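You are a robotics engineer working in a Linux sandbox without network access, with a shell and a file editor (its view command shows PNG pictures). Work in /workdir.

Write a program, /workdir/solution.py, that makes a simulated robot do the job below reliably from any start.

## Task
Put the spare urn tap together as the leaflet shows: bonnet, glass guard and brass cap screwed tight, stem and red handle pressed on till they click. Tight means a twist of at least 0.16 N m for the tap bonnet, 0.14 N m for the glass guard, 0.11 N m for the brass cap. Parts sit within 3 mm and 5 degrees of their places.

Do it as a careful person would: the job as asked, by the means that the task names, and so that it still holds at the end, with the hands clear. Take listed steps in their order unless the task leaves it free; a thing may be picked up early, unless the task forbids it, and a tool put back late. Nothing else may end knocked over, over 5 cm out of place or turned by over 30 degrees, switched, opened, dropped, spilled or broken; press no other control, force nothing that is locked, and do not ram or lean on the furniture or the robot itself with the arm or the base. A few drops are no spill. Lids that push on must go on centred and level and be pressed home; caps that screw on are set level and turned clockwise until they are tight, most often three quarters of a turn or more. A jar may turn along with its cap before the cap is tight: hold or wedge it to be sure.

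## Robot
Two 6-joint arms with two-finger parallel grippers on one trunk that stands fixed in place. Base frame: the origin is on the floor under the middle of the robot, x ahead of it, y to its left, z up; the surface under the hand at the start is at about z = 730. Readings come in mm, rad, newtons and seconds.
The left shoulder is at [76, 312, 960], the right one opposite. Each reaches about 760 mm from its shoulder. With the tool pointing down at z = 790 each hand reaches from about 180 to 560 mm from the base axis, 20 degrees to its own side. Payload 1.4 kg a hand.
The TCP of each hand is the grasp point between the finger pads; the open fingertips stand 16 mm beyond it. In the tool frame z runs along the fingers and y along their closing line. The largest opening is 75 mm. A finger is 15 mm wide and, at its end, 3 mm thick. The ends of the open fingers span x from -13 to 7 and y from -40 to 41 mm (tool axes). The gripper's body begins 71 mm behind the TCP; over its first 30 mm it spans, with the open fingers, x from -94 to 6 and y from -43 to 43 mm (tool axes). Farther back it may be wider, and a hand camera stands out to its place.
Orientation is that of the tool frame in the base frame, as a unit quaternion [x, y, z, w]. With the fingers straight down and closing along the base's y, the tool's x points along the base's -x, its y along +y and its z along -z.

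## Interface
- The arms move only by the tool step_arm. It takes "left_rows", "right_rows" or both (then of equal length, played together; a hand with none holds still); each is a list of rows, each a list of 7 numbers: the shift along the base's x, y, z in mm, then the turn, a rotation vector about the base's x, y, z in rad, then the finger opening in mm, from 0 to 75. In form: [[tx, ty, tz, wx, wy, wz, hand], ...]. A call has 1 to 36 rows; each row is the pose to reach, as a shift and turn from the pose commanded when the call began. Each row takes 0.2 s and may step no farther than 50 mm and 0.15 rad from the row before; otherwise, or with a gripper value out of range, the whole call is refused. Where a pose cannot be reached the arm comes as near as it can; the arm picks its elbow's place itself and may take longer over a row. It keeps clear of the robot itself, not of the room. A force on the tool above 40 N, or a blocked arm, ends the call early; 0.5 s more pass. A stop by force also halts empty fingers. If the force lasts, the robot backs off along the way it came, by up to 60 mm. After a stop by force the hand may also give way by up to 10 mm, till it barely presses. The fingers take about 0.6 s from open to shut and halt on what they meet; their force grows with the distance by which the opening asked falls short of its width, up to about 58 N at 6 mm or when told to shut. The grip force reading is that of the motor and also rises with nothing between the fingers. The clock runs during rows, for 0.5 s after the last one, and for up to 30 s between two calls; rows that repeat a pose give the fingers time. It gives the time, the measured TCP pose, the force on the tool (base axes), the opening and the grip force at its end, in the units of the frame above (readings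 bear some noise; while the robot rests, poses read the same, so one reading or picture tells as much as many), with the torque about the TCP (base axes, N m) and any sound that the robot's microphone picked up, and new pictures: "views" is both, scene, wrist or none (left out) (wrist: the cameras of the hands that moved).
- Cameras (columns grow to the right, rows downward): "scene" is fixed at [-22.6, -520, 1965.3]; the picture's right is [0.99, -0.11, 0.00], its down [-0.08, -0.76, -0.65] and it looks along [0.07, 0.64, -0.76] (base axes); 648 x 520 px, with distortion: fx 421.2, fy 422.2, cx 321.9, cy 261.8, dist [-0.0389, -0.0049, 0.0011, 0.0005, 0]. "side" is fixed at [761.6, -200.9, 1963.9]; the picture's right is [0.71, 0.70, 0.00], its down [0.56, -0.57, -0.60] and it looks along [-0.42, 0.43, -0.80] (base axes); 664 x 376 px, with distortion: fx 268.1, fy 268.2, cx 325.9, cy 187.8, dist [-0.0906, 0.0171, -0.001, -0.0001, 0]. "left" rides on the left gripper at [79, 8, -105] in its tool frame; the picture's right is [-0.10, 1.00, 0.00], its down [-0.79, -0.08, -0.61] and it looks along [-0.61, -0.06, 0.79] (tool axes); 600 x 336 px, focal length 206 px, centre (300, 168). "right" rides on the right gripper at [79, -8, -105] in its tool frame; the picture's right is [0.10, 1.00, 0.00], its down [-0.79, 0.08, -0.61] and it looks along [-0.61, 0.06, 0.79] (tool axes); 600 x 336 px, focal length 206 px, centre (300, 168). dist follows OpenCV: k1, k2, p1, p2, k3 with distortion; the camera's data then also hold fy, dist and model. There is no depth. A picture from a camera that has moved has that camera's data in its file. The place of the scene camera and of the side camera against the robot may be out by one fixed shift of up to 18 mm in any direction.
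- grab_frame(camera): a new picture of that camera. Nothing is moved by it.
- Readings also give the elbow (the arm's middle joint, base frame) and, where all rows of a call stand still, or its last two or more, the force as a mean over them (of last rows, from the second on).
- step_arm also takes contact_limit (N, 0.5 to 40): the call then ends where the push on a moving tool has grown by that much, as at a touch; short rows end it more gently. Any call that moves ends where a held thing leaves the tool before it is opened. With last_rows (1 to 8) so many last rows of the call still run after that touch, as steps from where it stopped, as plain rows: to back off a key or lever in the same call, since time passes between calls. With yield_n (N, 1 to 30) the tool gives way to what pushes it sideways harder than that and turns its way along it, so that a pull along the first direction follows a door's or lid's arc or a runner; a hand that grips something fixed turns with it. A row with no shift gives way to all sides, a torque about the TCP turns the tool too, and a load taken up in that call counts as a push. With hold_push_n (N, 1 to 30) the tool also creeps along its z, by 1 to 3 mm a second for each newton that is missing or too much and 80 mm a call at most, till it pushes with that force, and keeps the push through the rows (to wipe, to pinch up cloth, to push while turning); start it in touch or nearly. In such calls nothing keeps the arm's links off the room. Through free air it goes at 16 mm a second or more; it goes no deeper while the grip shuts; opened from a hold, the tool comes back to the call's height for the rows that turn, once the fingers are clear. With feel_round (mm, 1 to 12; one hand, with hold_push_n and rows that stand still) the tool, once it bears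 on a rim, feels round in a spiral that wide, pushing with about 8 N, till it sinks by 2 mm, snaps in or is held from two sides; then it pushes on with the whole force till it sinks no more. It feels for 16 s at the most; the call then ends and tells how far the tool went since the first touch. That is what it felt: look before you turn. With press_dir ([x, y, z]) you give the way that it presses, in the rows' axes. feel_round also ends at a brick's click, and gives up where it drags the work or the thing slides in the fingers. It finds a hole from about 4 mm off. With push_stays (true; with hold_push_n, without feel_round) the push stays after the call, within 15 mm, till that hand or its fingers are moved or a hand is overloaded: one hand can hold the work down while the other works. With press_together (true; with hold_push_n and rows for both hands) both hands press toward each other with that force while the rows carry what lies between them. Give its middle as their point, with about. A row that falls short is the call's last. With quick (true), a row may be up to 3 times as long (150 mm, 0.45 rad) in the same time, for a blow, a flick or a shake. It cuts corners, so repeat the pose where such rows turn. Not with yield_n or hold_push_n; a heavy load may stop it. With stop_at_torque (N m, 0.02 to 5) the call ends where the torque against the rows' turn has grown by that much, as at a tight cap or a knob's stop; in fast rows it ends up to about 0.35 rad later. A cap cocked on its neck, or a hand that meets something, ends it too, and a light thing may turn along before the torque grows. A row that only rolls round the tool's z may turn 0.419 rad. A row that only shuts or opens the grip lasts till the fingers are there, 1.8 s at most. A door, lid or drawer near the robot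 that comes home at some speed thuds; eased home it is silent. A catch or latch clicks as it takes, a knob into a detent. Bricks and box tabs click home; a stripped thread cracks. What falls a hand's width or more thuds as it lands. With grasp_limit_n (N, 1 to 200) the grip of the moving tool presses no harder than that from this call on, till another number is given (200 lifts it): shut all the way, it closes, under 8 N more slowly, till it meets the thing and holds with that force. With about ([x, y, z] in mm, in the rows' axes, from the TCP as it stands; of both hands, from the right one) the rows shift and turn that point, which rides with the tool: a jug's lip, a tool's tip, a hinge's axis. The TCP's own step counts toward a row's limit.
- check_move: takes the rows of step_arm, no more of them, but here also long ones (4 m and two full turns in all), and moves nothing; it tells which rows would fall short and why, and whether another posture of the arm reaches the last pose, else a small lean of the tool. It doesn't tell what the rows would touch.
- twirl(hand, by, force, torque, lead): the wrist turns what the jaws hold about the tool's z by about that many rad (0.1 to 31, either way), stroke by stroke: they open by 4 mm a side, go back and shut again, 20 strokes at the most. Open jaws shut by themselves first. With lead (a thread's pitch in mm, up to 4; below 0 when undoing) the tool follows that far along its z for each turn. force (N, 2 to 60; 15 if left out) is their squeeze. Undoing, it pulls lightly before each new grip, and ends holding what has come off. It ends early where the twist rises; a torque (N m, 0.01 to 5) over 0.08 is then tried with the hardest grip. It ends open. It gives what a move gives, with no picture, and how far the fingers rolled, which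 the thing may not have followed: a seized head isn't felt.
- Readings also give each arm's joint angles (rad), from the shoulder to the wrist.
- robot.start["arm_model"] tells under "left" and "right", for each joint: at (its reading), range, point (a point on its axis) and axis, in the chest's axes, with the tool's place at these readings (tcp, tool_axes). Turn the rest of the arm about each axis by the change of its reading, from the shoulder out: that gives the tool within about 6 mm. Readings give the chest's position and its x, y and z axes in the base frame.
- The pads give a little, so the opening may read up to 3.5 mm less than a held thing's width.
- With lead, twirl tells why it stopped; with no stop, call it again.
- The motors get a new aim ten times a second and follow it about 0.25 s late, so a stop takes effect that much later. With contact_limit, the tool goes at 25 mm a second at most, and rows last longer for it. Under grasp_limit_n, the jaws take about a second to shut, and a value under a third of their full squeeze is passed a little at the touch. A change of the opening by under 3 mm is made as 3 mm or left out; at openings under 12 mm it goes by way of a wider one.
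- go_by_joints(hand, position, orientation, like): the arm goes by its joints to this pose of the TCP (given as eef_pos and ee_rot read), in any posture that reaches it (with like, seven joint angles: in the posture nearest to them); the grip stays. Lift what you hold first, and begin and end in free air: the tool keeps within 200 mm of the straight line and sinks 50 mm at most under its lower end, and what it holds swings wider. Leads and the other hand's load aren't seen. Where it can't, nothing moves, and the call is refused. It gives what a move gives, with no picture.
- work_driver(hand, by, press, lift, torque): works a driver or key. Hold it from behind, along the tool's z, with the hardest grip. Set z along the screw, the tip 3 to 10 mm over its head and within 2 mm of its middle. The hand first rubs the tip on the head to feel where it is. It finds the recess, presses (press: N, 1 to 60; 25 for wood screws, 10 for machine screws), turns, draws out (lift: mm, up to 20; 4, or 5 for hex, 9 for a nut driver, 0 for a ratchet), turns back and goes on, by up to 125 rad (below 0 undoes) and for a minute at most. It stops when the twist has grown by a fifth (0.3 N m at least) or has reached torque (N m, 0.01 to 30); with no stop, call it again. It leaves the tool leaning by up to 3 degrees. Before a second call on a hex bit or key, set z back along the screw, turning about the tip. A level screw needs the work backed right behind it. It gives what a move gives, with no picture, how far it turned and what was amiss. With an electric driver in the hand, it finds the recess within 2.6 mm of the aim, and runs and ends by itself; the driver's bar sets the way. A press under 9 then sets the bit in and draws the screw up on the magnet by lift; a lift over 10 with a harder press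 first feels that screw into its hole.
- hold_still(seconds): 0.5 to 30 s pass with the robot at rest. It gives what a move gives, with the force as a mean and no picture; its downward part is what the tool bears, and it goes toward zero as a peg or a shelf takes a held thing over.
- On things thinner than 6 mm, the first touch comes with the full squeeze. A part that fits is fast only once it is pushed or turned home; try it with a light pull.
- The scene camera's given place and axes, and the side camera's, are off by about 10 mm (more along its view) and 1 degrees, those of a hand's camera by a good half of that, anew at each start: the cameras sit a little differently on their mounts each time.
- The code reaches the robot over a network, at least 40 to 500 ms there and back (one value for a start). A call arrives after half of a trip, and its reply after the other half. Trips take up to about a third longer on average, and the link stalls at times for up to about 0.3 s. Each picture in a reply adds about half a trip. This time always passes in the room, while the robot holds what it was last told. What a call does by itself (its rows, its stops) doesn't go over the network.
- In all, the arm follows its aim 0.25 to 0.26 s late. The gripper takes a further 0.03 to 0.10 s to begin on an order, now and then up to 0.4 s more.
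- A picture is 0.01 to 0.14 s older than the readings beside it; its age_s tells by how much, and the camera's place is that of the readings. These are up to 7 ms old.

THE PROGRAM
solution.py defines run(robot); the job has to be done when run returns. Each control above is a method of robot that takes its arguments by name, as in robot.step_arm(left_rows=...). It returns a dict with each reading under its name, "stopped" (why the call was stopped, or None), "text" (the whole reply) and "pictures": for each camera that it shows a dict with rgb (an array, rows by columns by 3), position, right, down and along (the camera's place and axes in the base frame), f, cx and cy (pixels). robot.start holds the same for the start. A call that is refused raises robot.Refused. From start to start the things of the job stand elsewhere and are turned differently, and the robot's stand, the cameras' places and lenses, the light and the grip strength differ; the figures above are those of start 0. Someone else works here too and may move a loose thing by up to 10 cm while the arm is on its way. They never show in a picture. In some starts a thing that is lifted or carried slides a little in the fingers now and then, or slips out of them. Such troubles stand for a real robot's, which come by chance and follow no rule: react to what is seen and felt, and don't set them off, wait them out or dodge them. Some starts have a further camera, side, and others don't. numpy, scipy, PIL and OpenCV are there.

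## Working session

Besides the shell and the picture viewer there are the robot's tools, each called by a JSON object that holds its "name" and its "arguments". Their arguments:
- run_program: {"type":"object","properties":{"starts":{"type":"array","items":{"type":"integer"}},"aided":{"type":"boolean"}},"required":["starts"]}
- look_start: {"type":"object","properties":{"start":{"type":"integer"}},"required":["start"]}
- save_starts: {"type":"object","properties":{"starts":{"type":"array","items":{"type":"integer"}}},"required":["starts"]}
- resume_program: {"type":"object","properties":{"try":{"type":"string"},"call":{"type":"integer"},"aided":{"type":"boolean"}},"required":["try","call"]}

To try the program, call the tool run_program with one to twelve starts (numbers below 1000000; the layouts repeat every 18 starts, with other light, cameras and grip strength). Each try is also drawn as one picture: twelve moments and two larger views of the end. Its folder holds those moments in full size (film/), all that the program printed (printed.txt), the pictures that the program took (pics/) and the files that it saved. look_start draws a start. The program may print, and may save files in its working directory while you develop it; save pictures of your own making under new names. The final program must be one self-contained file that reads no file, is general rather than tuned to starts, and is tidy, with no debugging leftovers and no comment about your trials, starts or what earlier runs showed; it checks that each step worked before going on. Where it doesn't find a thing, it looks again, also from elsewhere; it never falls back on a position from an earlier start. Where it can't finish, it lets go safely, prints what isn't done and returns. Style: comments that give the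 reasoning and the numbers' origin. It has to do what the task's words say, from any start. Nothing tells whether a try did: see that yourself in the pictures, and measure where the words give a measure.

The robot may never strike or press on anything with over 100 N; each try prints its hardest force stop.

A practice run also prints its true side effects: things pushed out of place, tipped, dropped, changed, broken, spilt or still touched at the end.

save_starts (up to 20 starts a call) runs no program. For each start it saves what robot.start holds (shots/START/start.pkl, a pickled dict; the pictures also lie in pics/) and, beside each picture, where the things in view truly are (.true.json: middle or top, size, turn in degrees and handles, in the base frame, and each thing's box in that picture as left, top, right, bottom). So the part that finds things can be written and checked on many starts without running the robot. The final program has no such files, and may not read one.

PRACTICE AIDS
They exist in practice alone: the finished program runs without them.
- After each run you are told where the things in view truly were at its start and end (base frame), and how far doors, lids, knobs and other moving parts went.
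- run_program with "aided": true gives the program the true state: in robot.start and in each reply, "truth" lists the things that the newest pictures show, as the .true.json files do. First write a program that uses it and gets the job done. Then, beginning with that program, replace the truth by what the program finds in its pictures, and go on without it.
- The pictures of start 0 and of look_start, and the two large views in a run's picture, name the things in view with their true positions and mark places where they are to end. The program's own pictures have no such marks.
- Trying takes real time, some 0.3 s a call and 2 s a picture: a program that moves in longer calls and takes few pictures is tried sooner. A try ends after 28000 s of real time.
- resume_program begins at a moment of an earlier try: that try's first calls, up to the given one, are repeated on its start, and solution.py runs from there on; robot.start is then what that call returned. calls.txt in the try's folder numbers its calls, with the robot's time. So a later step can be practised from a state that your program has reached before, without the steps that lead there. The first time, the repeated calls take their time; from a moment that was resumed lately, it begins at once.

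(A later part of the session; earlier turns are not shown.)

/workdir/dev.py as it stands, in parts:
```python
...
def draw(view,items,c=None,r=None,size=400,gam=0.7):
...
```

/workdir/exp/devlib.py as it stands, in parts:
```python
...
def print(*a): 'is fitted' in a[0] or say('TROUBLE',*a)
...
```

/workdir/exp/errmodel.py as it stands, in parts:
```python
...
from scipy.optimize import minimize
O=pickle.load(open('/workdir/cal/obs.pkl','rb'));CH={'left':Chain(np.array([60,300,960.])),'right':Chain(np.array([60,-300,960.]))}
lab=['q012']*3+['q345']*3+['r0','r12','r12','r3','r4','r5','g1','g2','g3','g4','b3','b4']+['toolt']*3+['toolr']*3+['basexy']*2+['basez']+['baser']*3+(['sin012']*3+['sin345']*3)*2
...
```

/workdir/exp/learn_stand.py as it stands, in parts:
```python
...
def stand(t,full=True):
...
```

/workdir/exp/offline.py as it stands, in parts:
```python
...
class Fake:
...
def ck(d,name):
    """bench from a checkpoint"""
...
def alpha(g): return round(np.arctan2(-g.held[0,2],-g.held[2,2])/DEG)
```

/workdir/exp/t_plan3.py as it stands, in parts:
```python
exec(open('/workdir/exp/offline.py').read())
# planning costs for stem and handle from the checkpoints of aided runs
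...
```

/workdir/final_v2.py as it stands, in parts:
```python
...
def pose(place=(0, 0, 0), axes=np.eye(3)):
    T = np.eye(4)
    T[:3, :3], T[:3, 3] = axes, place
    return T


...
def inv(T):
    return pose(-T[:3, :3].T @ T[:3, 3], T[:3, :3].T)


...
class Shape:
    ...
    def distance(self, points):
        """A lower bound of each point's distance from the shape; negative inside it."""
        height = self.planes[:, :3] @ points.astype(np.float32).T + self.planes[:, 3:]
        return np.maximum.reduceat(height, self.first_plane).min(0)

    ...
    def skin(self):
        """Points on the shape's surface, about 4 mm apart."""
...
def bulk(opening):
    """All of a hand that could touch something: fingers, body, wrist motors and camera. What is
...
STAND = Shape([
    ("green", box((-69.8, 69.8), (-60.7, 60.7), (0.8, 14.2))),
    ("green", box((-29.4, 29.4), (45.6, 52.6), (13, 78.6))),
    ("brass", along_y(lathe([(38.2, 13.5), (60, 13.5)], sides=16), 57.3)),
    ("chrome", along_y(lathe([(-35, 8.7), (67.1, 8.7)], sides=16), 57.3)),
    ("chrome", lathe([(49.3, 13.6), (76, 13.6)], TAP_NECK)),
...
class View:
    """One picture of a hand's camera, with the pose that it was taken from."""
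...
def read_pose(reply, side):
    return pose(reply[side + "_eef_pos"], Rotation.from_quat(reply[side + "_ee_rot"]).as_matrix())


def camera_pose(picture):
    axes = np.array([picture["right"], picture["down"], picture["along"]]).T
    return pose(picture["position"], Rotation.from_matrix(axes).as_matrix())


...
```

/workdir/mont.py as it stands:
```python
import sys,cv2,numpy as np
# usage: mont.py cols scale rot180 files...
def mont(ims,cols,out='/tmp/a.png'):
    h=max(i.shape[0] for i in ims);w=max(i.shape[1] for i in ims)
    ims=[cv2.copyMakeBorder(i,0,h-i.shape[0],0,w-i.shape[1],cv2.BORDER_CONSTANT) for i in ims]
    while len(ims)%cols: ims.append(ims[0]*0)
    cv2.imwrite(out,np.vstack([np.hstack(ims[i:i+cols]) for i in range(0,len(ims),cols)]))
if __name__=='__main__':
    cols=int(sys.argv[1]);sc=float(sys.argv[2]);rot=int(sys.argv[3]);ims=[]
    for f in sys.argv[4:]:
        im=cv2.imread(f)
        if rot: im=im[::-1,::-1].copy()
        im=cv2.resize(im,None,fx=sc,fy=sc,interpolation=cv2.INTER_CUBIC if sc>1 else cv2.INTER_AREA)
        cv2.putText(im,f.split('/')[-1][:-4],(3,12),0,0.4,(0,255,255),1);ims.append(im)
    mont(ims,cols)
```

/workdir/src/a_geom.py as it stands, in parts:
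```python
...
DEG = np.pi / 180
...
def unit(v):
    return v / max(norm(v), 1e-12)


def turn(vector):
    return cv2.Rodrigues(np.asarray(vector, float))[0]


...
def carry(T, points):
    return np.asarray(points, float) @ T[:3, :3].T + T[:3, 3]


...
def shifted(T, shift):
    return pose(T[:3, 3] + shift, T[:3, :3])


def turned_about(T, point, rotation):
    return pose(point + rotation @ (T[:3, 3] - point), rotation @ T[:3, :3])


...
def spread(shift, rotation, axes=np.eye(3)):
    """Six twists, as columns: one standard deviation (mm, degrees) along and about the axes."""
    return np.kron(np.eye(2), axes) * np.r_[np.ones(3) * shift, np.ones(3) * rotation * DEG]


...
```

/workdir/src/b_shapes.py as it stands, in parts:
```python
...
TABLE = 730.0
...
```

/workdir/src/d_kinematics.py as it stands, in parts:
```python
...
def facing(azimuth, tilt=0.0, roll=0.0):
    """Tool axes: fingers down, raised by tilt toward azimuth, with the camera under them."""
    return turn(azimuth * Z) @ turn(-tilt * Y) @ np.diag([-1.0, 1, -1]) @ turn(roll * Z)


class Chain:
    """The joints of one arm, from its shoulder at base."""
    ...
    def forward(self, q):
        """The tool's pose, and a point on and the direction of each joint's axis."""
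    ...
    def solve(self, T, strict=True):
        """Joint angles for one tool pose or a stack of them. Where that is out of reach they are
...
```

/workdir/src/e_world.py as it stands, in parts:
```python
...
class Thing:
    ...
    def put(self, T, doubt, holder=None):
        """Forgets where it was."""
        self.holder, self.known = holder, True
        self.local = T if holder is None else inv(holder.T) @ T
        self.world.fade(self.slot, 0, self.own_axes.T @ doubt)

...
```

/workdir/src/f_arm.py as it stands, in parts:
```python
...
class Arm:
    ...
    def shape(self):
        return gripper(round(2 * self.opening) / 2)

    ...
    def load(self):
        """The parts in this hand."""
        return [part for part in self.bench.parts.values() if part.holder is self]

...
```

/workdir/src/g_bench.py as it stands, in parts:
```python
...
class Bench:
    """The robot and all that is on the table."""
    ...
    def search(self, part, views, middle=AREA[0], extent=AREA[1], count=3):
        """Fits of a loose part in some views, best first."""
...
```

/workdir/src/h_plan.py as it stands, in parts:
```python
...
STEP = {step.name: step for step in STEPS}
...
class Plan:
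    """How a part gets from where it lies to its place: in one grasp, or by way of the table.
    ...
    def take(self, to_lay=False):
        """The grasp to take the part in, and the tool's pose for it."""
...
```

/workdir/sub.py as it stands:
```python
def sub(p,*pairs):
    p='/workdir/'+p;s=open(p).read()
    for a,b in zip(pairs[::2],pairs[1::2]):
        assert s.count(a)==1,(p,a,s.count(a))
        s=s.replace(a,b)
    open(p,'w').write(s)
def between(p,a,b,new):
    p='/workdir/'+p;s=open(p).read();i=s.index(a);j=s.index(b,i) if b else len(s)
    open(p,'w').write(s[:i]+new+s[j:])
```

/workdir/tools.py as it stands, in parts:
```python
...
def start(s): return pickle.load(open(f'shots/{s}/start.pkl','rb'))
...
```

View /tmp/a.png

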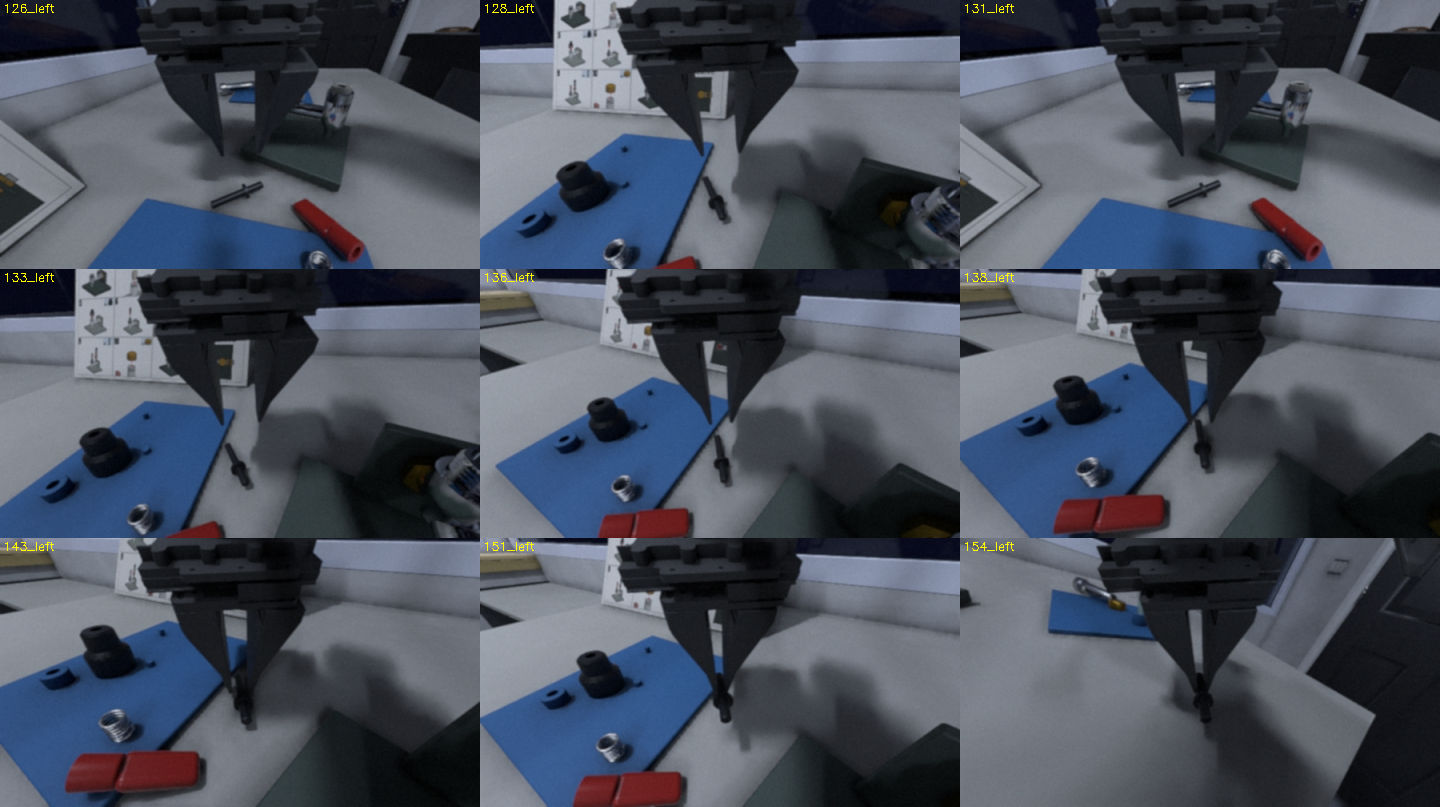

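```bash
cd /workdir && export OMP_NUM_THREADS=1 && cat > exp/t_low.py <<'E'
exec(open('/workdir/exp/offline.py').read())
b=ck('032_start48','seat');plan=Plan(b,STEP['stem']);T0=plan.part.T
print(T0.round(2),'lowest',carry(T0,plan.part.shape.corners)[:,2].min()-TABLE,'stand z',b.stand.place)
side=unit(np.cross(Z,T0[:3,2]))
for tilt in (-3,0,3):
  for dz in (-3,-2,-1,0,1):
    T=shifted(turned_about(T0,T0[:3,3],turn(tilt*DEG*side)),dz*Z);plan.part.put(T,spread(1,1))
    low=carry(T,plan.part.shape.corners)[:,2].min()-TABLE
    try: g,_=plan.take();print(tilt,dz,'low %.1f'%low,alpha(g),g.held[:3,3].round(),round(g.width),flush=True)
    except Trouble as t: print(tilt,dz,'low %.1f'%low,'NONE',flush=True)
E
python3 exp/t_low.py; grep -ah "EV #[0-9]* located" runs/02[78]*/out.txt runs/032*/out.txt | python3 -c "
import sys,re,numpy as np
z=[]
for l in sys.stdin:
    m=re.search(r'located \[([^\]]*)\] \[([^\]]*)\] tilt(\d+):(\d+) z(\d+)',l)
    if m: z.append(float(m[1].split()[2])-730-float(m[5]))
print(len(z),np.percentile(z,[0,5,25,50,75,95,100]))"
```

```text
[[ -0.57   0.07   0.82 578.29]
 [  0.82   0.06   0.57 197.18]
 [ -0.01   1.    -0.09 735.92]
 [  0.     0.     0.     1.  ]] lowest -1.0148944574980305 stand z [510.59  83.6  730.45]
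-3 -3 low -4.4 NONE
-3 -2 low -3.4 NONE
-3 -1 low -2.4 84 [-2.  0. 13.] 52
-3 0 low -1.4 97 [-10.   0.  15.] 15
-3 1 low -0.4 105 [ 8.  0. 11.] 7
0 -3 low -4.0 NONE
0 -2 low -3.0 100 [-2.  0. 13.] 51
0 -1 low -2.0 97 [-10.   0.  15.] 15
0 0 low -1.0 97 [-10.   0.  15.] 15
0 1 low -0.0 105 [ 8.  0. 11.] 7
3 -3 low -4.9 NONE
3 -2 low -3.9 NONE
3 -1 low -2.9 105 [-10.   0.  16.] 15
3 0 low -1.9 113 [ 8.  0. 10.] 7
3 1 low -0.9 105 [ 8.  0. 11.] 7
183 [-5. -1.  0.  0.  0.  1.  3.]
```

```bash
cd /workdir && export OMP_NUM_THREADS=1 && ls runs/033_start3601/pics | grep png | sort -n | awk -F_ '$1>740 && $1<1080' | tr '\n' ' '; python3 - <<'E'
import json,glob,os,numpy as np
for f in sorted(glob.glob('/workdir/runs/033_start3601/pics/*t.json'),key=lambda f:int(os.path.basename(f).split('_')[0])):
    n=int(os.path.basename(f).split('_')[0])
    if 820<n<1080:
        p=json.load(open(f));print(os.path.basename(f)[:-5],np.round(p['position']).astype(int).tolist(),end='; ')
E
```

```text
752_left.png 754_left.png 756_left.png 758_left.png 760_left.png 762_left.png 764_left.png 766_left.png 768_left.png 771_left.png 773_left.png 775_left.png 778_left.png 780_left.png 783_right.png 785_right.png 787_right.png 789_right.png 795_right.png 801_right.png 803_right.png 808_left.png 809_right.png 815_left.png 816_right.png 829_left.png 830_right.png 835_left.png 836_right.png 841_left.png 842_right.png 845_right.png 848_right.png 850_right.png 852_right.png 855_right.png 862_right.png 870_right.png 872_right.png 876_left.png 877_right.png 883_left.png 884_right.png 896_left.png 897_right.png 900_right.png 903_right.png 906_right.png 911_left.png 913_left.png 916_left.png 918_left.png 920_left.png 930_left.png 932_left.png 935_left.png 937_left.png 942_left.png 948_left.png 952_right.png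 954_right.png 957_right.png 959_right.png 961_right.png 963_right.png 965_right.png 967_right.png 969_right.png 972_right.png 974_right.png 976_right.png 978_right.png 980_right.png 982_right.png 986_right.png 988_right.png 991_left.png 993_left.png 1000_left.png 1009_left.png 1012_left.png 1016_right.png 1017_left.png 1023_right.png 1024_left.png 1058_right.png 1059_left.png 1063_right.png 1064_left.png 1078_right.png 1079_left.png 829_left [545, 240, 879]; 830_right [398, 29, 884]; 835_left [545, 240, 879]; 836_right [398, 28, 889]; 841_left [545, 240, 879]; 842_right [399, 28, 887]; 845_right [385, 29, 932]; 848_right [370, -254, 894]; 850_right [464, -348, 895]; 852_right [333, -276, 886]; 855_right [339, -273, 862]; 862_right [348, -272, 849]; 870_right [347, -272, 876]; 872_right [429, -35, 951]; 876_left [392, 202, 881]; 877_right [427, -36, 941]; 883_left [392, 202, 881]; 884_right [433, -32, 938]; 896_left [392, 202, 881]; 897_right [431, -34, 925]; 900_right [420, -40, 969]; 903_right [333, -71, 870]; 906_right [211, 15, 911]; 911_left [461, 104, 832]; 913_left [428, 141, 827]; 916_left [316, 18, 926]; 918_left [310, 15, 900]; 920_left [310, 14, 900]; 930_left [324, 106, 886]; 932_left [217, -5, 904]; 935_left [260, 37, 916]; 937_left [258, 34, 890]; 942_left [256, 33, 874]; 948_left [256, 32, 906]; 952_right [256, -98, 887]; 954_right [435, -58, 908]; 957_right [447, -210, 918]; 959_right [408, -245, 950]; 961_right [410, -166, 949]; 963_right [448, -186, 914]; 965_right [425, -205, 938]; 967_right [400, -61, 988]; 969_right [423, -108, 902]; 972_right [442, -406, 948]; 974_right [251, -385, 961]; 976_right [252, -234, 961]; 978_right [287, -79, 966]; 980_right [478, -134, 912]; 982_right [417, -210, 870]; 986_right [320, -54, 870]; 988_right [294, -210, 821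]; 991_left [364, -94, 925]; 993_left [362, -99, 900]; 1000_left [357, -106, 883]; 1009_left [354, -110, 913]; 1012_left [461, 152, 970]; 1016_right [351, -59, 1004]; 1017_left [460, 152, 957]; 1023_right [351, -59, 1004]; 1024_left [462, 150, 947]; 1058_right [351, -59, 1004]; 1059_left [461, 152, 864]; 1063_right [351, -59, 1004]; 1064_left [462, 151, 862]; 1078_right [351, -59, 1004]; 1079_left [462, 150, 855]; 
```

```bash
cd /workdir && P=runs/033_start3601/pics; python3 mont.py 4 0.62 1 $P/903_right.png $P/906_right.png $P/916_left.png $P/918_left.png $P/920_left.png $P/930_left.png $P/935_left.png $P/937_left.png $P/942_left.png $P/948_left.png $P/952_right.png $P/978_right.png $P/988_right.png $P/993_left.png $P/1000_left.png $P/1009_left.png
```

```text
(no output)
```

View /tmp/a.png

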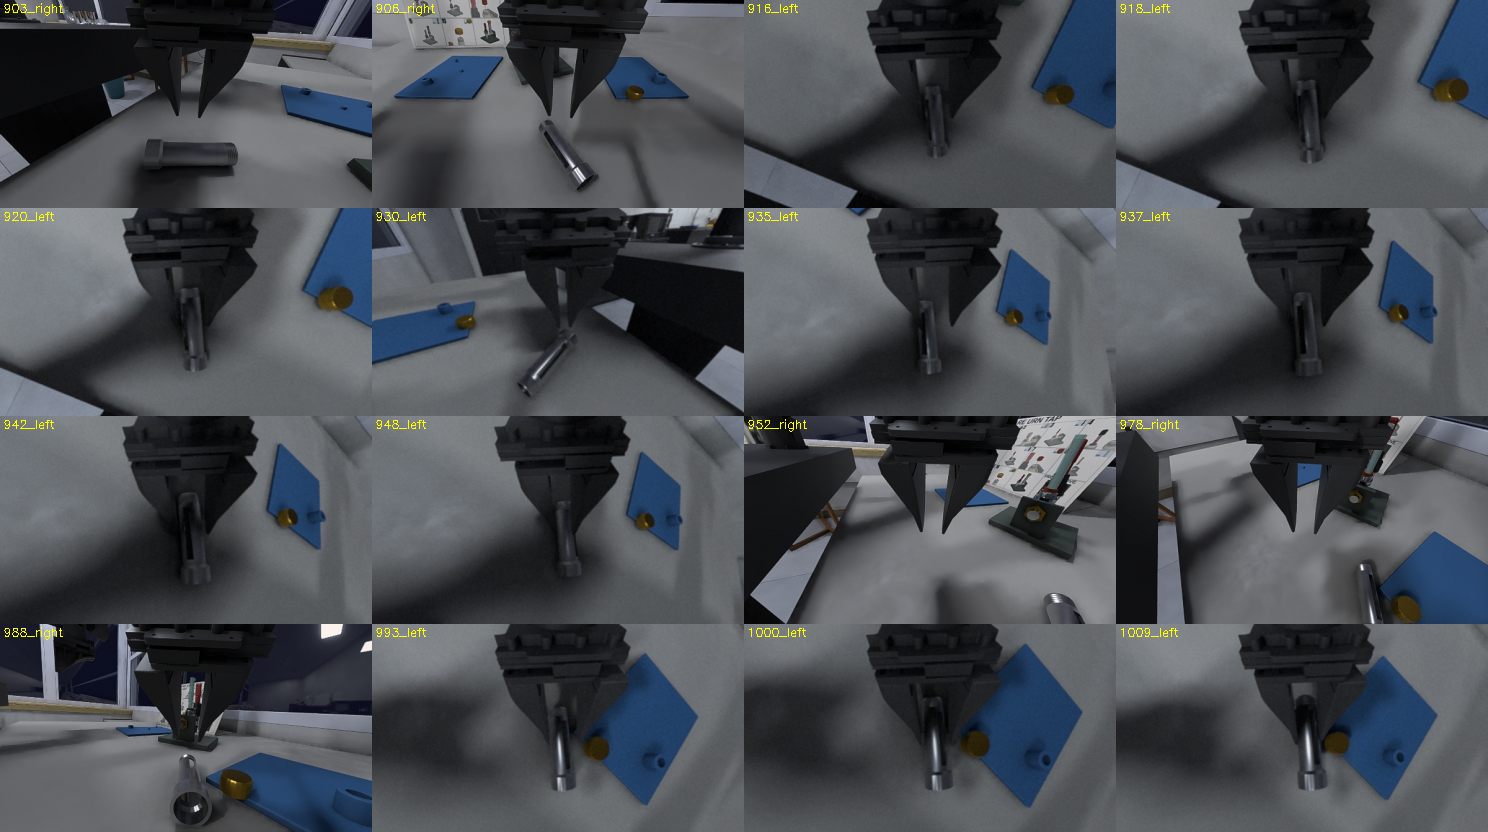

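```bash
cd /workdir && python3 - <<'E'
import cv2,glob,numpy as np,os,json
out=[]
for n in (916,918,920,935,937,942,948,993,1000,1009):
    f=f'/workdir/runs/033_start3601/pics/{n}_left.png';print(n,json.load(open(f[:-3]+'json'))['position'],end='; ')
    im=cv2.imread(f)[::-1,::-1];im=np.clip(255*(im/np.percentile(im,97))**.5,0,255).astype('uint8')
    c=cv2.resize(im[80:290,245:385],None,fx=2.1,fy=2.1,interpolation=cv2.INTER_CUBIC);cv2.putText(c,os.path.basename(f),(2,12),0,.45,(0,255,255));out.append(c)
cv2.imwrite('/tmp/a.png',np.vstack([np.hstack(out[i:i+5]) for i in range(0,len(out),5)]))
E
```

```text
916 [315.7, 17.9, 925.7]; 918 [309.9, 14.8, 900.5]; 920 [309.5, 13.6, 899.6]; 935 [260.3, 37.3, 915.6]; 937 [258.5, 34.5, 890.3]; 942 [255.7, 33.2, 874.4]; 948 [255.7, 31.5, 905.9]; 993 [361.9, -99.0, 900.5]; 1000 [357.0, -105.9, 883.4]; 1009 [354.3, -110.3, 913.2]; 
```

View /tmp/a.png

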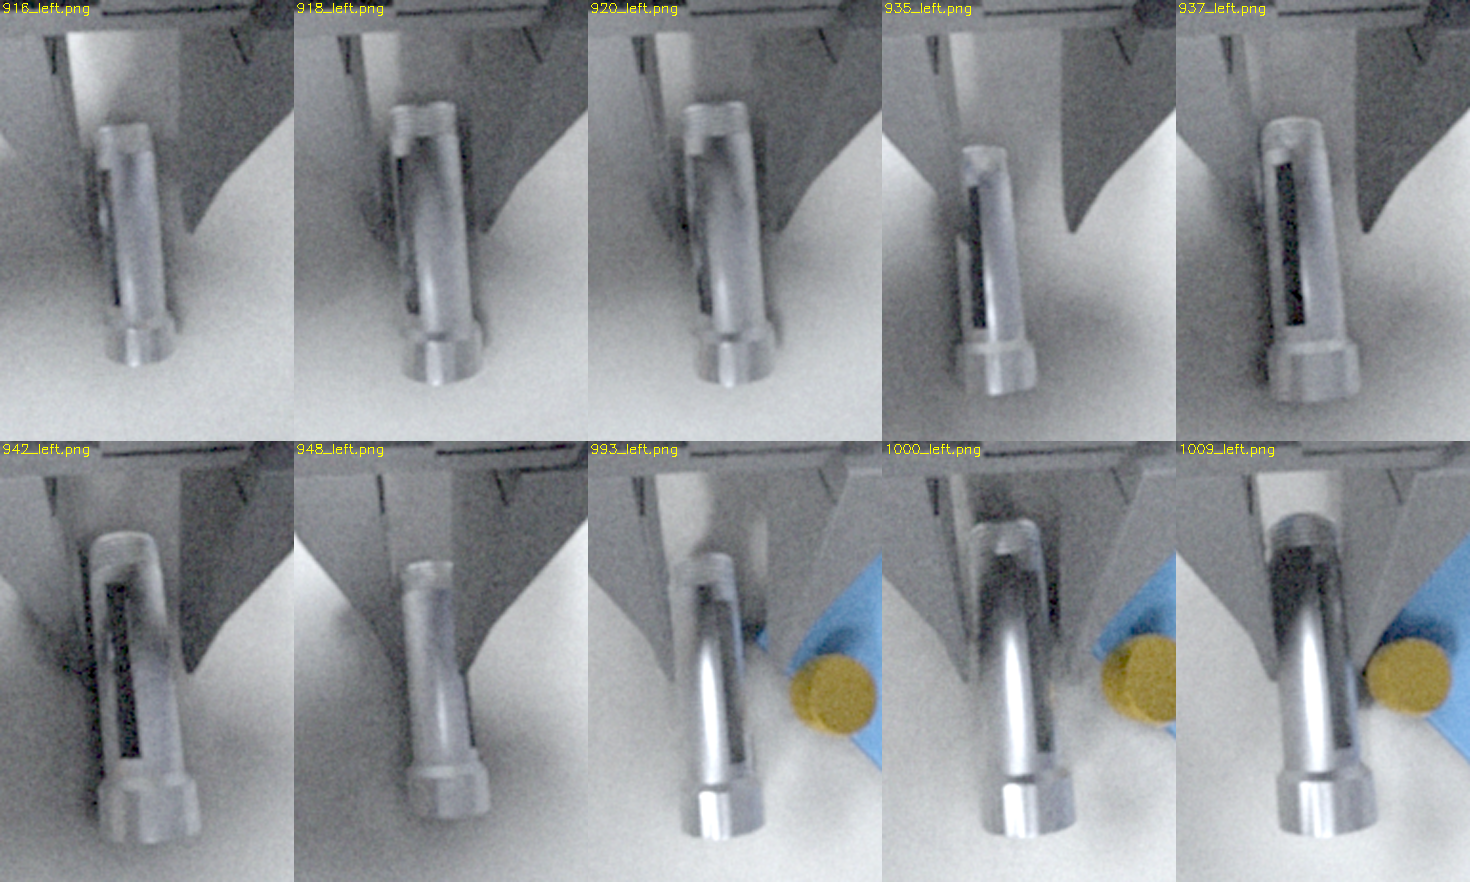

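```bash
cd /workdir && export OMP_NUM_THREADS=1 && cat > exp/t_fz.py <<'E'
import re,glob,numpy as np,sys,collections
by=collections.defaultdict(list)
for f in sorted(sum((glob.glob(f'/workdir/runs/{a}*/out.txt') for a in sys.argv[1:]),[])):
    for l in open(f,errors='ignore'):
        m=re.match(r'\s+#(\d+) t\d+ step (\w) \((\d+), \[([^\]]*)\]\) (\{[^}]*\})? ?p \[([^\]]*)\] F \[([^\]]*)\].* op ([\d.]+)',l)
        if not m or m[5]: continue
        row=np.array(m[4].split(','),float);p=np.array(m[6].split(),float);F=np.array(m[7].split(),float)
        if row[2]<-2 and p[0]<380 and 757<p[2]<800:
            d=np.hypot(p[0]-76,p[1]-(312 if m[2]=='l' else -312));by[int(d//50*50)].append(F[2]);by[f.split('/')[-2]].append(F[2])
for k,v in sorted(by.items(),key=str): print(k,len(v),np.percentile(v,[5,50,90,99,100]).round(1))
E
python3 exp/t_fz.py 027 028 032; grep -c . runs/033_start3601/calls.txt; grep -n grab_frame runs/033_start3601/calls.txt | awk -F'[: ]' '{print $2}' > /tmp/g; ls runs/033_start3601/pics | grep png | sort -n > /tmp/p; wc -l /tmp/g /tmp/p; paste /tmp/g <(tail -n $(wc -l < /tmp/g) /tmp/p) | grep -A6 916_left
```

```text
027_start20 32 [0.2 1.2 2.1 3.4 3.8]
027_start21 12 [-0.8  1.2  1.9  2.3  2.3]
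027_start27 19 [0.1 1.1 1.7 2.7 2.8]
027_start28 26 [0.2 1.3 1.9 3.6 4.1]
027_start29 32 [0.1 1.  2.1 4.1 4.9]
027_start30 41 [-0.4  1.1  2.   2.8  2.8]
028_start36 19 [0.4 1.2 2.  2.6 2.6]
028_start37 17 [-0.7  1.   1.8  2.7  2.8]
028_start40 32 [0.3 1.6 2.5 3.5 3.9]
028_start41 13 [0.2 1.4 2.8 5.3 5.6]
028_start42 29 [0.9 1.7 2.2 4.3 4.7]
028_start51 14 [-0.6  1.2  1.9  2.3  2.3]
032_start45 20 [-0.1  1.   1.9  1.9  1.9]
032_start46 26 [-0.6  1.3  2.   3.7  4. ]
032_start48 31 [0.2 1.2 1.8 2.  2. ]
032_start52 30 [-0.3  1.4  2.7  3.1  3.2]
200 4 [0.5 1.5 2.3 2.5 2.5]
250 167 [-0.6  1.3  2.   2.8  3.2]
300 1 [-1.1 -1.1 -1.1 -1.1 -1.1]
350 46 [-0.1  1.1  1.9  2.5  2.7]
450 6 [-0.1  0.9  1.9  2.4  2.4]
500 163 [0.  1.3 2.3 4.8 5.6]
550 3 [1.5 1.8 2.2 2.3 2.3]
600 3 [-0.5  0.1  1.4  1.7  1.7]
1368
 326 /tmp/g
 330 /tmp/p
 656 total
862	916_left.png
864	918_left.png
866	920_left.png
876	930_left.png
878	932_left.png
880	935_left.png
882	937_left.png
```

```bash
cd /workdir && sed -n '860,895p' runs/033_start3601/calls.txt | tr '\n' ';'; cat > solution.py <<'E'
import numpy as np
def run(robot):
    def show(tag, r):
        t={x['name']:x for x in r.get('truth',[])}
        print(tag, r['left_eef_pos'], 'F',r['left_force'],'T',r['left_torque'],'op',r['left_opening'],[(t[n]['centre'],t[n]['yaw'],t[n]['tilt']) for n in ('glass guard',) if n in t])
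    def go(z,op=33,**k):
        return robot.step_arm(left_rows=[[0,0,z,0,0,0,op]],views='wrist',**k)
    show('start',robot.start);print(robot.start['left_ee_rot'],robot.start['left_joint angles'])
    show('still',robot.hold_still(seconds=1))
    show('up',go(25))
    for k in range(9): show('down',go(-4))
E
```

```text
860 1447.5 s step_arm;861 1449.5 s step_arm;862 1449.7 s grab_frame;863 1451.2 s step_arm;864 1451.4 s grab_frame;865 1452.5 s step_arm;866 1452.8 s grab_frame;867 1453.9 s step_arm;868 1454.8 s step_arm;869 1455.7 s step_arm;870 1456.7 s step_arm;871 1458.4 s step_arm;872 1459.9 s step_arm;873 1461.9 s step_arm;874 1467.0 s step_arm;875 1468.9 s step_arm;876 1469.1 s grab_frame;877 1474.0 s step_arm;878 1474.3 s grab_frame;879 1488.3 s step_arm;880 1488.5 s grab_frame;881 1490.0 s step_arm;882 1490.3 s grab_frame;883 1491.4 s step_arm;884 1492.3 s step_arm;885 1493.3 s step_arm;886 1494.2 s step_arm;887 1494.4 s grab_frame;888 1495.6 s step_arm;889 1496.5 s step_arm;890 1497.4 s step_arm;891 1498.7 s step_arm;892 1500.5 s step_arm;893 1500.7 s grab_frame;894 1503.0 s step_arm;895 1506.4 s step_arm;
```

{"name": "resume_program", "arguments": {"try": "033_start3601", "call": 865, "aided": true}}

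```text
start 3601: the program ran to its end; ended at 1465 s after 11 calls; force stops 0; side effects: tap stand is still touched; picture: runs/035_start3601/film.png
truly, at the start (base frame, mm): tap service stand middle [549.0, 43.0, 776.0], turned 113.0 degrees; silicone seat middle [588.0, 267.0, 752.0], turned 163.0 degrees; tap spring middle [477.0, 262.0, 746.0], turned 90.0 degrees; rubber bush middle [527.0, -218.0, 745.0], turned -21.0 degrees; sight glass tube middle [473.0, -240.0, 783.0], turned -90.0 degrees; tap stem middle [517.0, 362.0, 737.0], turned -117.0 degrees; tap bonnet middle [524.0, 176.0, 758.0], turned -34.0 degrees; red tap handle middle [548.0, 324.0, 745.0], turned 126.0 degrees; glass guard middle [508.0, -108.0, 749.0], turned 34.0 degrees; brass cap middle [422.0, -157.0, 746.0], turned 53.0 degrees; second tap parts board middle [518.0, -200.0, 744.0], turned -90.0 degrees; first tap parts board middle [525.0, 254.0, 740.0], turned -92.0 degrees
truly, at the end (base frame, mm): tap service stand middle [549.0, 43.0, 776.0], turned 113.0 degrees; rubber bush middle [534.0, 37.0, 821.0], turned 51.0 degrees; sight glass tube middle [534.0, 36.0, 862.0], turned -69.0 degrees; tap bonnet middle [584.0, 58.0, 828.0], turned -134.0 degrees; red tap handle middle [584.0, 59.0, 877.0], turned 112.0 degrees; glass guard middle [303.0, 2.0, 744.0], turned -57.0 degrees; brass cap middle [422.0, -157.0, 746.0], turned 53.0 degrees; second tap parts board middle [518.0, -200.0, 744.0], turned -90.0 degrees; first tap parts board middle [525.0, 254.0, 740.0], turned -92.0 degrees
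start [310.5, 6.5, 767.5] F [-2.0, 3.0, 3.7] T [0.02, 0.06, -0.02] op 32.9 [([303.0, 2.0, 744.0], -57.0, 92)]
[-0.249, 0.911, -0.079, -0.319] [0.546, 1.084, 0.0, 1.335, 1.094, 1.0, 0.97]
still [310.5, 6.5, 767.5] F [-2.2, 1.4, 4.3] T [0.03, 0.03, -0.01] op 32.9 [([303.0, 2.0, 744.0], -57.0, 92)]
up [309.7, 6.3, 787.0] F [3.4, -2.5, -1.8] T [0.05, -0.01, -0.01] op 32.9 [([303.0, 2.0, 744.0], -57.0, 92)]
down [309.3, 6.4, 785.5] F [0.4, -0.6, 1.1] T [0.03, 0.03, -0.02] op 32.9 [([303.0, 2.0, 744.0], -57.0, 92)]
down [309.3, 6.5, 781.4] F [-2.9, 2.2, 1.2] T [-0.01, 0.02, -0.02] op 32.9 [([303.0, 2.0, 744.0], -57.0, 92)]
down [308.9, 6.2, 777.4] F [0.7, 0.3, 1.5] T [0.04, -0.02, -0.03] op 32.9 [([303.0, 2.0, 744.0], -57.0, 92)]
down [309.0, 6.5, 773.5] F [-3.3, 0.5, 1.3] T [0.02, 0.01, -0.03] op 32.9 [([303.0, 2.0, 744.0], -57.0, 92)]
down [309.1, 6.1, 769.1] F [-2.8, 1.4, 0.5] T [0.03, 0.01, -0.02] op 32.9 [([303.0, 2.0, 744.0], -57.0, 92)]
down [309.6, 5.4, 767.4] F [0.5, 0.5, 1.6] T [0.08, 0.03, -0.02] op 32.9 [([303.0, 2.0, 744.0], -57.0, 92)]
down [310.1, 5.7, 766.3] F [-3.0, 1.9, 5.7] T [0.05, 0.09, -0.04] op 32.9 [([303.0, 2.0, 744.0], -57.0, 92)]
down [309.5, 5.6, 765.5] F [-5.3, 2.6, 8.7] T [0.09, 0.14, -0.05] op 32.9 [([303.0, 2.0, 744.0], -57.0, 92)]
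down [309.4, 5.6, 765.0] F [-6.0, 2.8, 10.7] T [0.11, 0.17, 0.0] op 32.9 [([303.0, 2.0, 744.0], -57.0, 92)]
```

```bash
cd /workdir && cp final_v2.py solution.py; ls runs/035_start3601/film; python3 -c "
import cv2
im=cv2.imread('/workdir/runs/035_start3601/film.png');print(im.shape)"
```

```text
00_0s.png
01_36s.png
02_71s.png
03_160s.png
04_249s.png
05_342s.png
06_484s.png
07_670s.png
08_929s.png
09_1086s.png
10_1272s.png
11_1465s.png
(1000, 1280, 3)
```

View /workdir/runs/035_start3601/film.png

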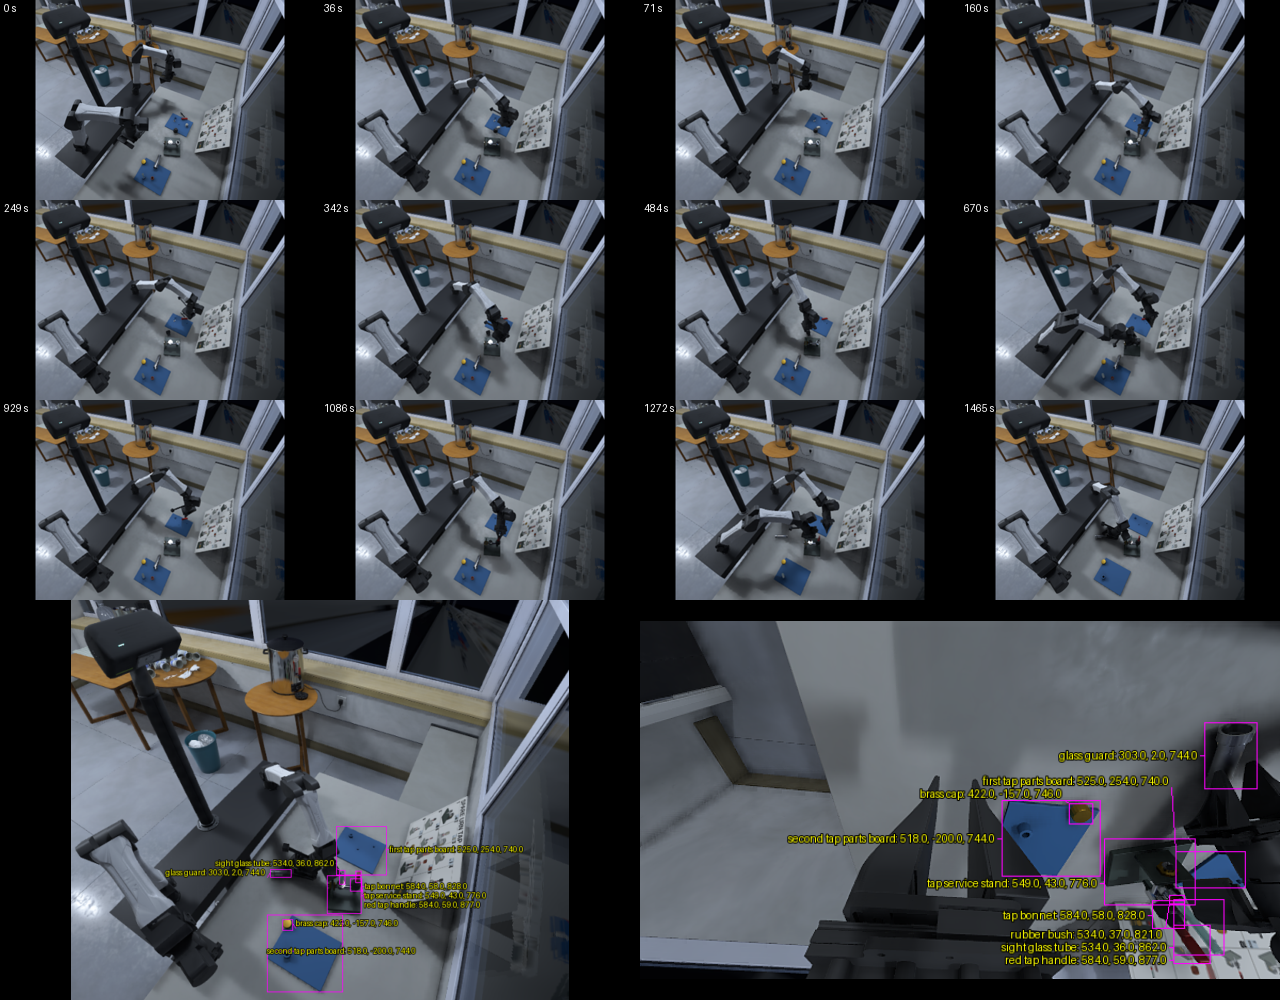

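```bash
cd /workdir && cat src/a_geom.py src/b_shapes.py src/c_vision.py src/d_kinematics.py > solution.py && cat >> solution.py <<'E'


import pickle
def run(robot):
    out=[]
    for p,az,tilt in (((440,-130,850),85,42),((470,-110,900),95,25),((380,-130,850),60,45)):
        try: r=robot.go_by_joints(hand='right',position=list(p),orientation=Rotation.from_matrix(facing(az*DEG,tilt*DEG)).as_quat().tolist())
        except robot.Refused as e: print(str(e)[:200]);continue
        g=robot.grab_frame(camera='right');out.append((r,g));print(r['left_force'],r['right_eef_pos'])
    g=robot.grab_frame(camera='side') if 'side' in robot.start.get('pictures',{}) else None
    pickle.dump(out,open('o.pkl','wb'))
E
```

```text
(no output)
```

{"name": "resume_program", "arguments": {"try": "033_start3601", "call": 865, "aided": true}}

```text
start 3601: the program ran to its end; ended at 1458 s after 6 calls; force stops 0; side effects: tap stand is still touched; picture: runs/036_start3601/film.png
truly, at the start (base frame, mm): tap service stand middle [549.0, 43.0, 776.0], turned 113.0 degrees; silicone seat middle [588.0, 267.0, 752.0], turned 163.0 degrees; tap spring middle [477.0, 262.0, 746.0], turned 90.0 degrees; rubber bush middle [527.0, -218.0, 745.0], turned -21.0 degrees; sight glass tube middle [473.0, -240.0, 783.0], turned -90.0 degrees; tap stem middle [517.0, 362.0, 737.0], turned -117.0 degrees; tap bonnet middle [524.0, 176.0, 758.0], turned -34.0 degrees; red tap handle middle [548.0, 324.0, 745.0], turned 126.0 degrees; glass guard middle [508.0, -108.0, 749.0], turned 34.0 degrees; brass cap middle [422.0, -157.0, 746.0], turned 53.0 degrees; second tap parts board middle [518.0, -200.0, 744.0], turned -90.0 degrees; first tap parts board middle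 [525.0, 254.0, 740.0], turned -92.0 degrees
truly, at the end (base frame, mm): tap service stand middle [549.0, 44.0, 776.0], turned 113.0 degrees; sight glass tube middle [534.0, 36.0, 862.0], turned -69.0 degrees; tap bonnet middle [584.0, 58.0, 828.0], turned -134.0 degrees; red tap handle middle [584.0, 59.0, 877.0], turned 112.0 degrees; glass guard middle [303.0, 2.0, 744.0], turned -57.0 degrees; brass cap middle [422.0, -157.0, 746.0], turned 53.0 degrees; second tap parts board middle [518.0, -200.0, 744.0], turned -90.0 degrees; first tap parts board middle [525.0, 254.0, 740.0], turned -92.0 degrees
[1.7, 0.1, 2.0] [441.0, -131.5, 850.4]
[1.0, 0.7, 3.2] [469.9, -109.2, 900.3]
[0.2, 0.9, 1.4] [380.3, -130.6, 849.3]
```

```bash
cd /workdir && cp final_v2.py solution.py && export OMP_NUM_THREADS=1 && cat > exp/t_touch.py <<'E'
exec(open('/workdir/exp/offline.py').read())
O=pickle.load(open('/workdir/runs/036_start3601/o.pkl','rb'));ims=[]
for r,g in O:
    p=g['pictures']['right'];v=View(p,camera_pose(p));T=read_pose(r,'left')
    S=pose([549,43,730],turn(113*DEG*Z))@pose([0,-3,0])
    ims+=[draw(v,[],size=760,gam=.5),draw(v,[(bulk(33),T),(STAND,S)],size=760,gam=.5)]
cv2.imwrite('/tmp/a.png',np.vstack([np.hstack(ims[i:i+2]) for i in range(0,len(ims),2)]))
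print('model gap',bulk(33).distance(carry(inv(T)@S,STAND.skin)).min());P=carry(inv(T)@S,STAND.skin);k=bulk(33).distance(P).argmin();print(P[k],STAND.skin[k])
E
python3 exp/t_touch.py
```

```text
model gap 16.687943
[-117.43  -67.31 -124.69] [12.72 60.   61.86]
```

View /tmp/a.png

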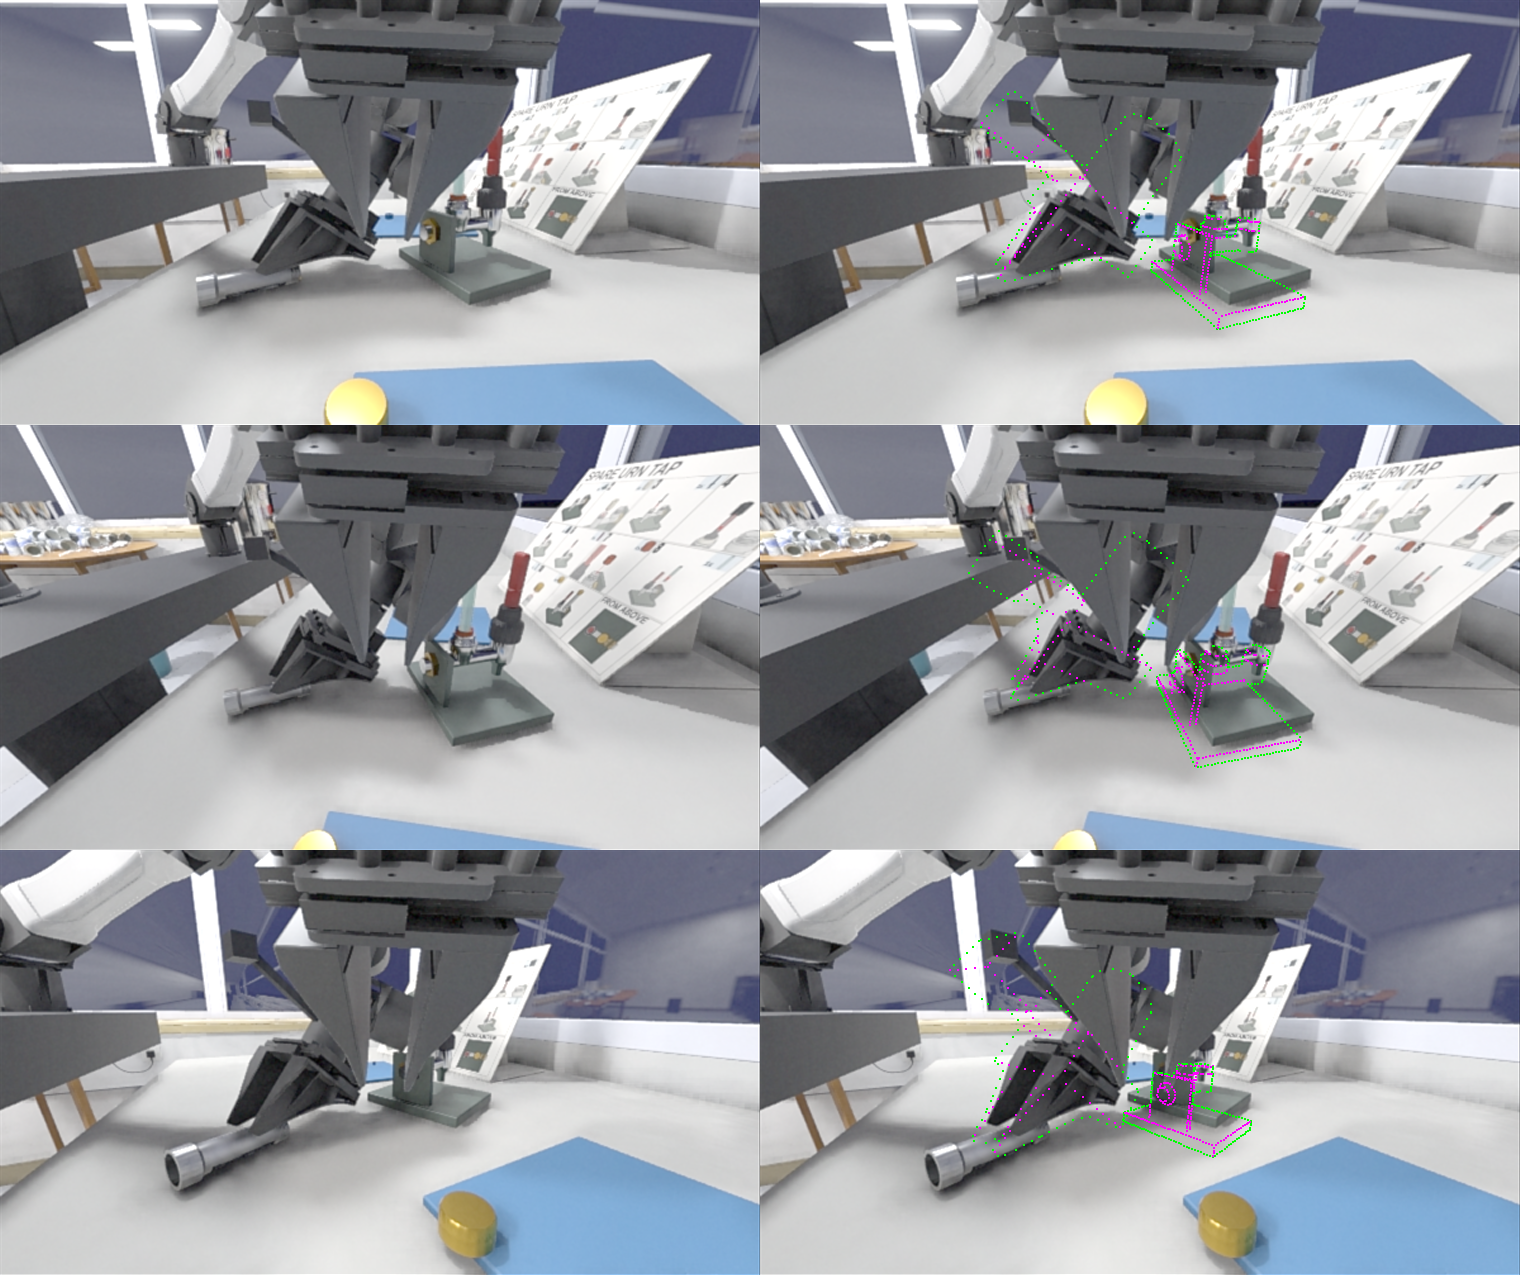

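```bash
cd /workdir && cat src/a_geom.py src/b_shapes.py src/c_vision.py src/d_kinematics.py > solution.py && cat >> solution.py <<'E'


import pickle
def run(robot):
    out=[]
    def gj(h,T): return robot.go_by_joints(hand=h,position=T[:3,3].tolist(),orientation=Rotation.from_matrix(T[:3,:3]).as_quat().tolist())
    robot.step_arm(left_rows=[[0,0,20*k,0,0,0,33] for k in range(1,8)],right_rows=[[0,0,20*k,0,0,0,75] for k in range(1,8)])
    ch=Chain(np.array([76,312,960.]))
    gj('right',pose((400,-130,1120),facing(80*DEG,40*DEG)))
    for q in ([-.3,.2,1.35,.4,0,0],[-.3,.2,1.35,.4,-1.2,0],[-.3,.2,1.35,.4,1.0,0],[-.3,.2,1.35,1.2,0,0],[-.8,.0,1.35,1.2,0,1.2],[-.8,.0,1.35,-.3,0,1.2]):
        T=ch.forward(np.array(q))[0]
        try: r=gj('left',T)
        except robot.Refused as e: print(T[:3,3],str(e)[:200]);continue
        g=robot.grab_frame(camera='right');out.append((r,g));print(r['left_eef_pos'],r['left_joint angles'])
    pickle.dump(out,open('o.pkl','wb'))
E
export OMP_NUM_THREADS=1; python3 - <<'E'
exec(open('/workdir/exp/offline.py').read())
ch=Chain(np.array([76,312,960.]));print(Bench(Fake(start(0))).arms[0].chain.base)
print(ch.solve(pose([310.5, 6.5, 767.5],Rotation.from_quat([-0.249, 0.911, -0.079, -0.319]).as_matrix())))
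for q in ([-.3,.2,1.35,.4,0,0],[-.3,.2,1.35,.4,-1.2,0],[-.3,.2,1.35,.4,1.0,0],[-.3,.2,1.35,1.2,0,0],[-.8,.0,1.35,1.2,0,1.2],[-.8,.0,1.35,-.3,0,1.2]):
    T,P,A=ch.forward(np.array(q));print(T[:3,3].round(),P[4].round(),T[:3,2].round(1))
print(Chain(np.array([76,-312,960.])).solve(pose((400,-130,1120),facing(80*DEG,40*DEG))))
E
```

```text
[ 60.  299.9 959.9]
[-0.59  1.05  1.4   1.03 -0.59 -1.02]
[ 576.  157. 1154.] [ 444.  198. 1256.] [ 0.9 -0.3 -0.4]
[ 436.   39. 1193.] [ 444.  198. 1256.] [ 0.  -1.  -0.1]
[ 549.  312. 1182.] [ 444.  198. 1256.] [ 0.7  0.7 -0.2]
[ 427.  203. 1045.] [ 405.  210. 1215.] [ 0.4 -0.1 -0.9]
[ 361.   78. 1128.] [ 276.  106. 1275.] [ 0.4 -0.4 -0.8]
[ 427.    9. 1442.] [ 292.   90. 1373.] [ 0.6 -0.6  0.5]
[ 0.34  0.25  1.03  1.47  0.59 -0.94]
```

```bash
cd /workdir && export OMP_NUM_THREADS=1; python3 - <<'E'
from sub import *
s=open('/workdir/solution.py').read()
a=s.index("    for q in ([-.3");b=s.index(":\n        T=ch.forward")
s=s[:a]+"    for q in ([-.4,.45,1.2,.5,0,0],[-.4,.45,1.2,.5,-1.2,0],[-.4,.45,1.2,.5,1.0,0],[-.4,.45,1.2,1.3,0,0],[-.9,.3,1.15,1.2,0,1.2],[-.9,.3,1.15,.2,0,-1.2])"+s[b:]
s=s.replace("np.array([76,312,960.])","np.array([60,300,960.])").replace("(400,-130,1120),facing(80*DEG,40*DEG)","(400,-130,1150),facing(80*DEG,35*DEG)")
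open('/workdir/solution.py','w').write(s)
exec(open('/workdir/exp/offline.py').read())
ch=Chain(np.array([60,300,960.]))
for q in ([-.4,.45,1.2,.5,0,0],[-.4,.45,1.2,.5,-1.2,0],[-.4,.45,1.2,.5,1.0,0],[-.4,.45,1.2,1.3,0,0],[-.9,.3,1.15,1.2,0,1.2],[-.9,.3,1.15,.2,0,-1.2]):
    T,P,A=ch.forward(np.array(q));print(T[:3,3].round(),P[4].round(),T[:3,2].round(1))
E
```

```text
[ 577.   82. 1070.] [ 471.  126. 1198.] [ 0.8 -0.3 -0.5]
[ 434.  -27. 1128.] [ 471.  126. 1198.] [-0.1 -1.  -0.2]
[ 572.  235. 1112.] [ 471.  126. 1198.] [ 0.7  0.6 -0.3]
[416. 150. 994.] [ 426.  145. 1165.] [ 0.2 -0.1 -1. ]
[ 361.  -14. 1082.] [ 289.   11. 1236.] [ 0.3 -0.4 -0.9]
[ 384. -174. 1266.] [ 313.  -19. 1295.] [ 0.6 -0.8 -0.1]
```

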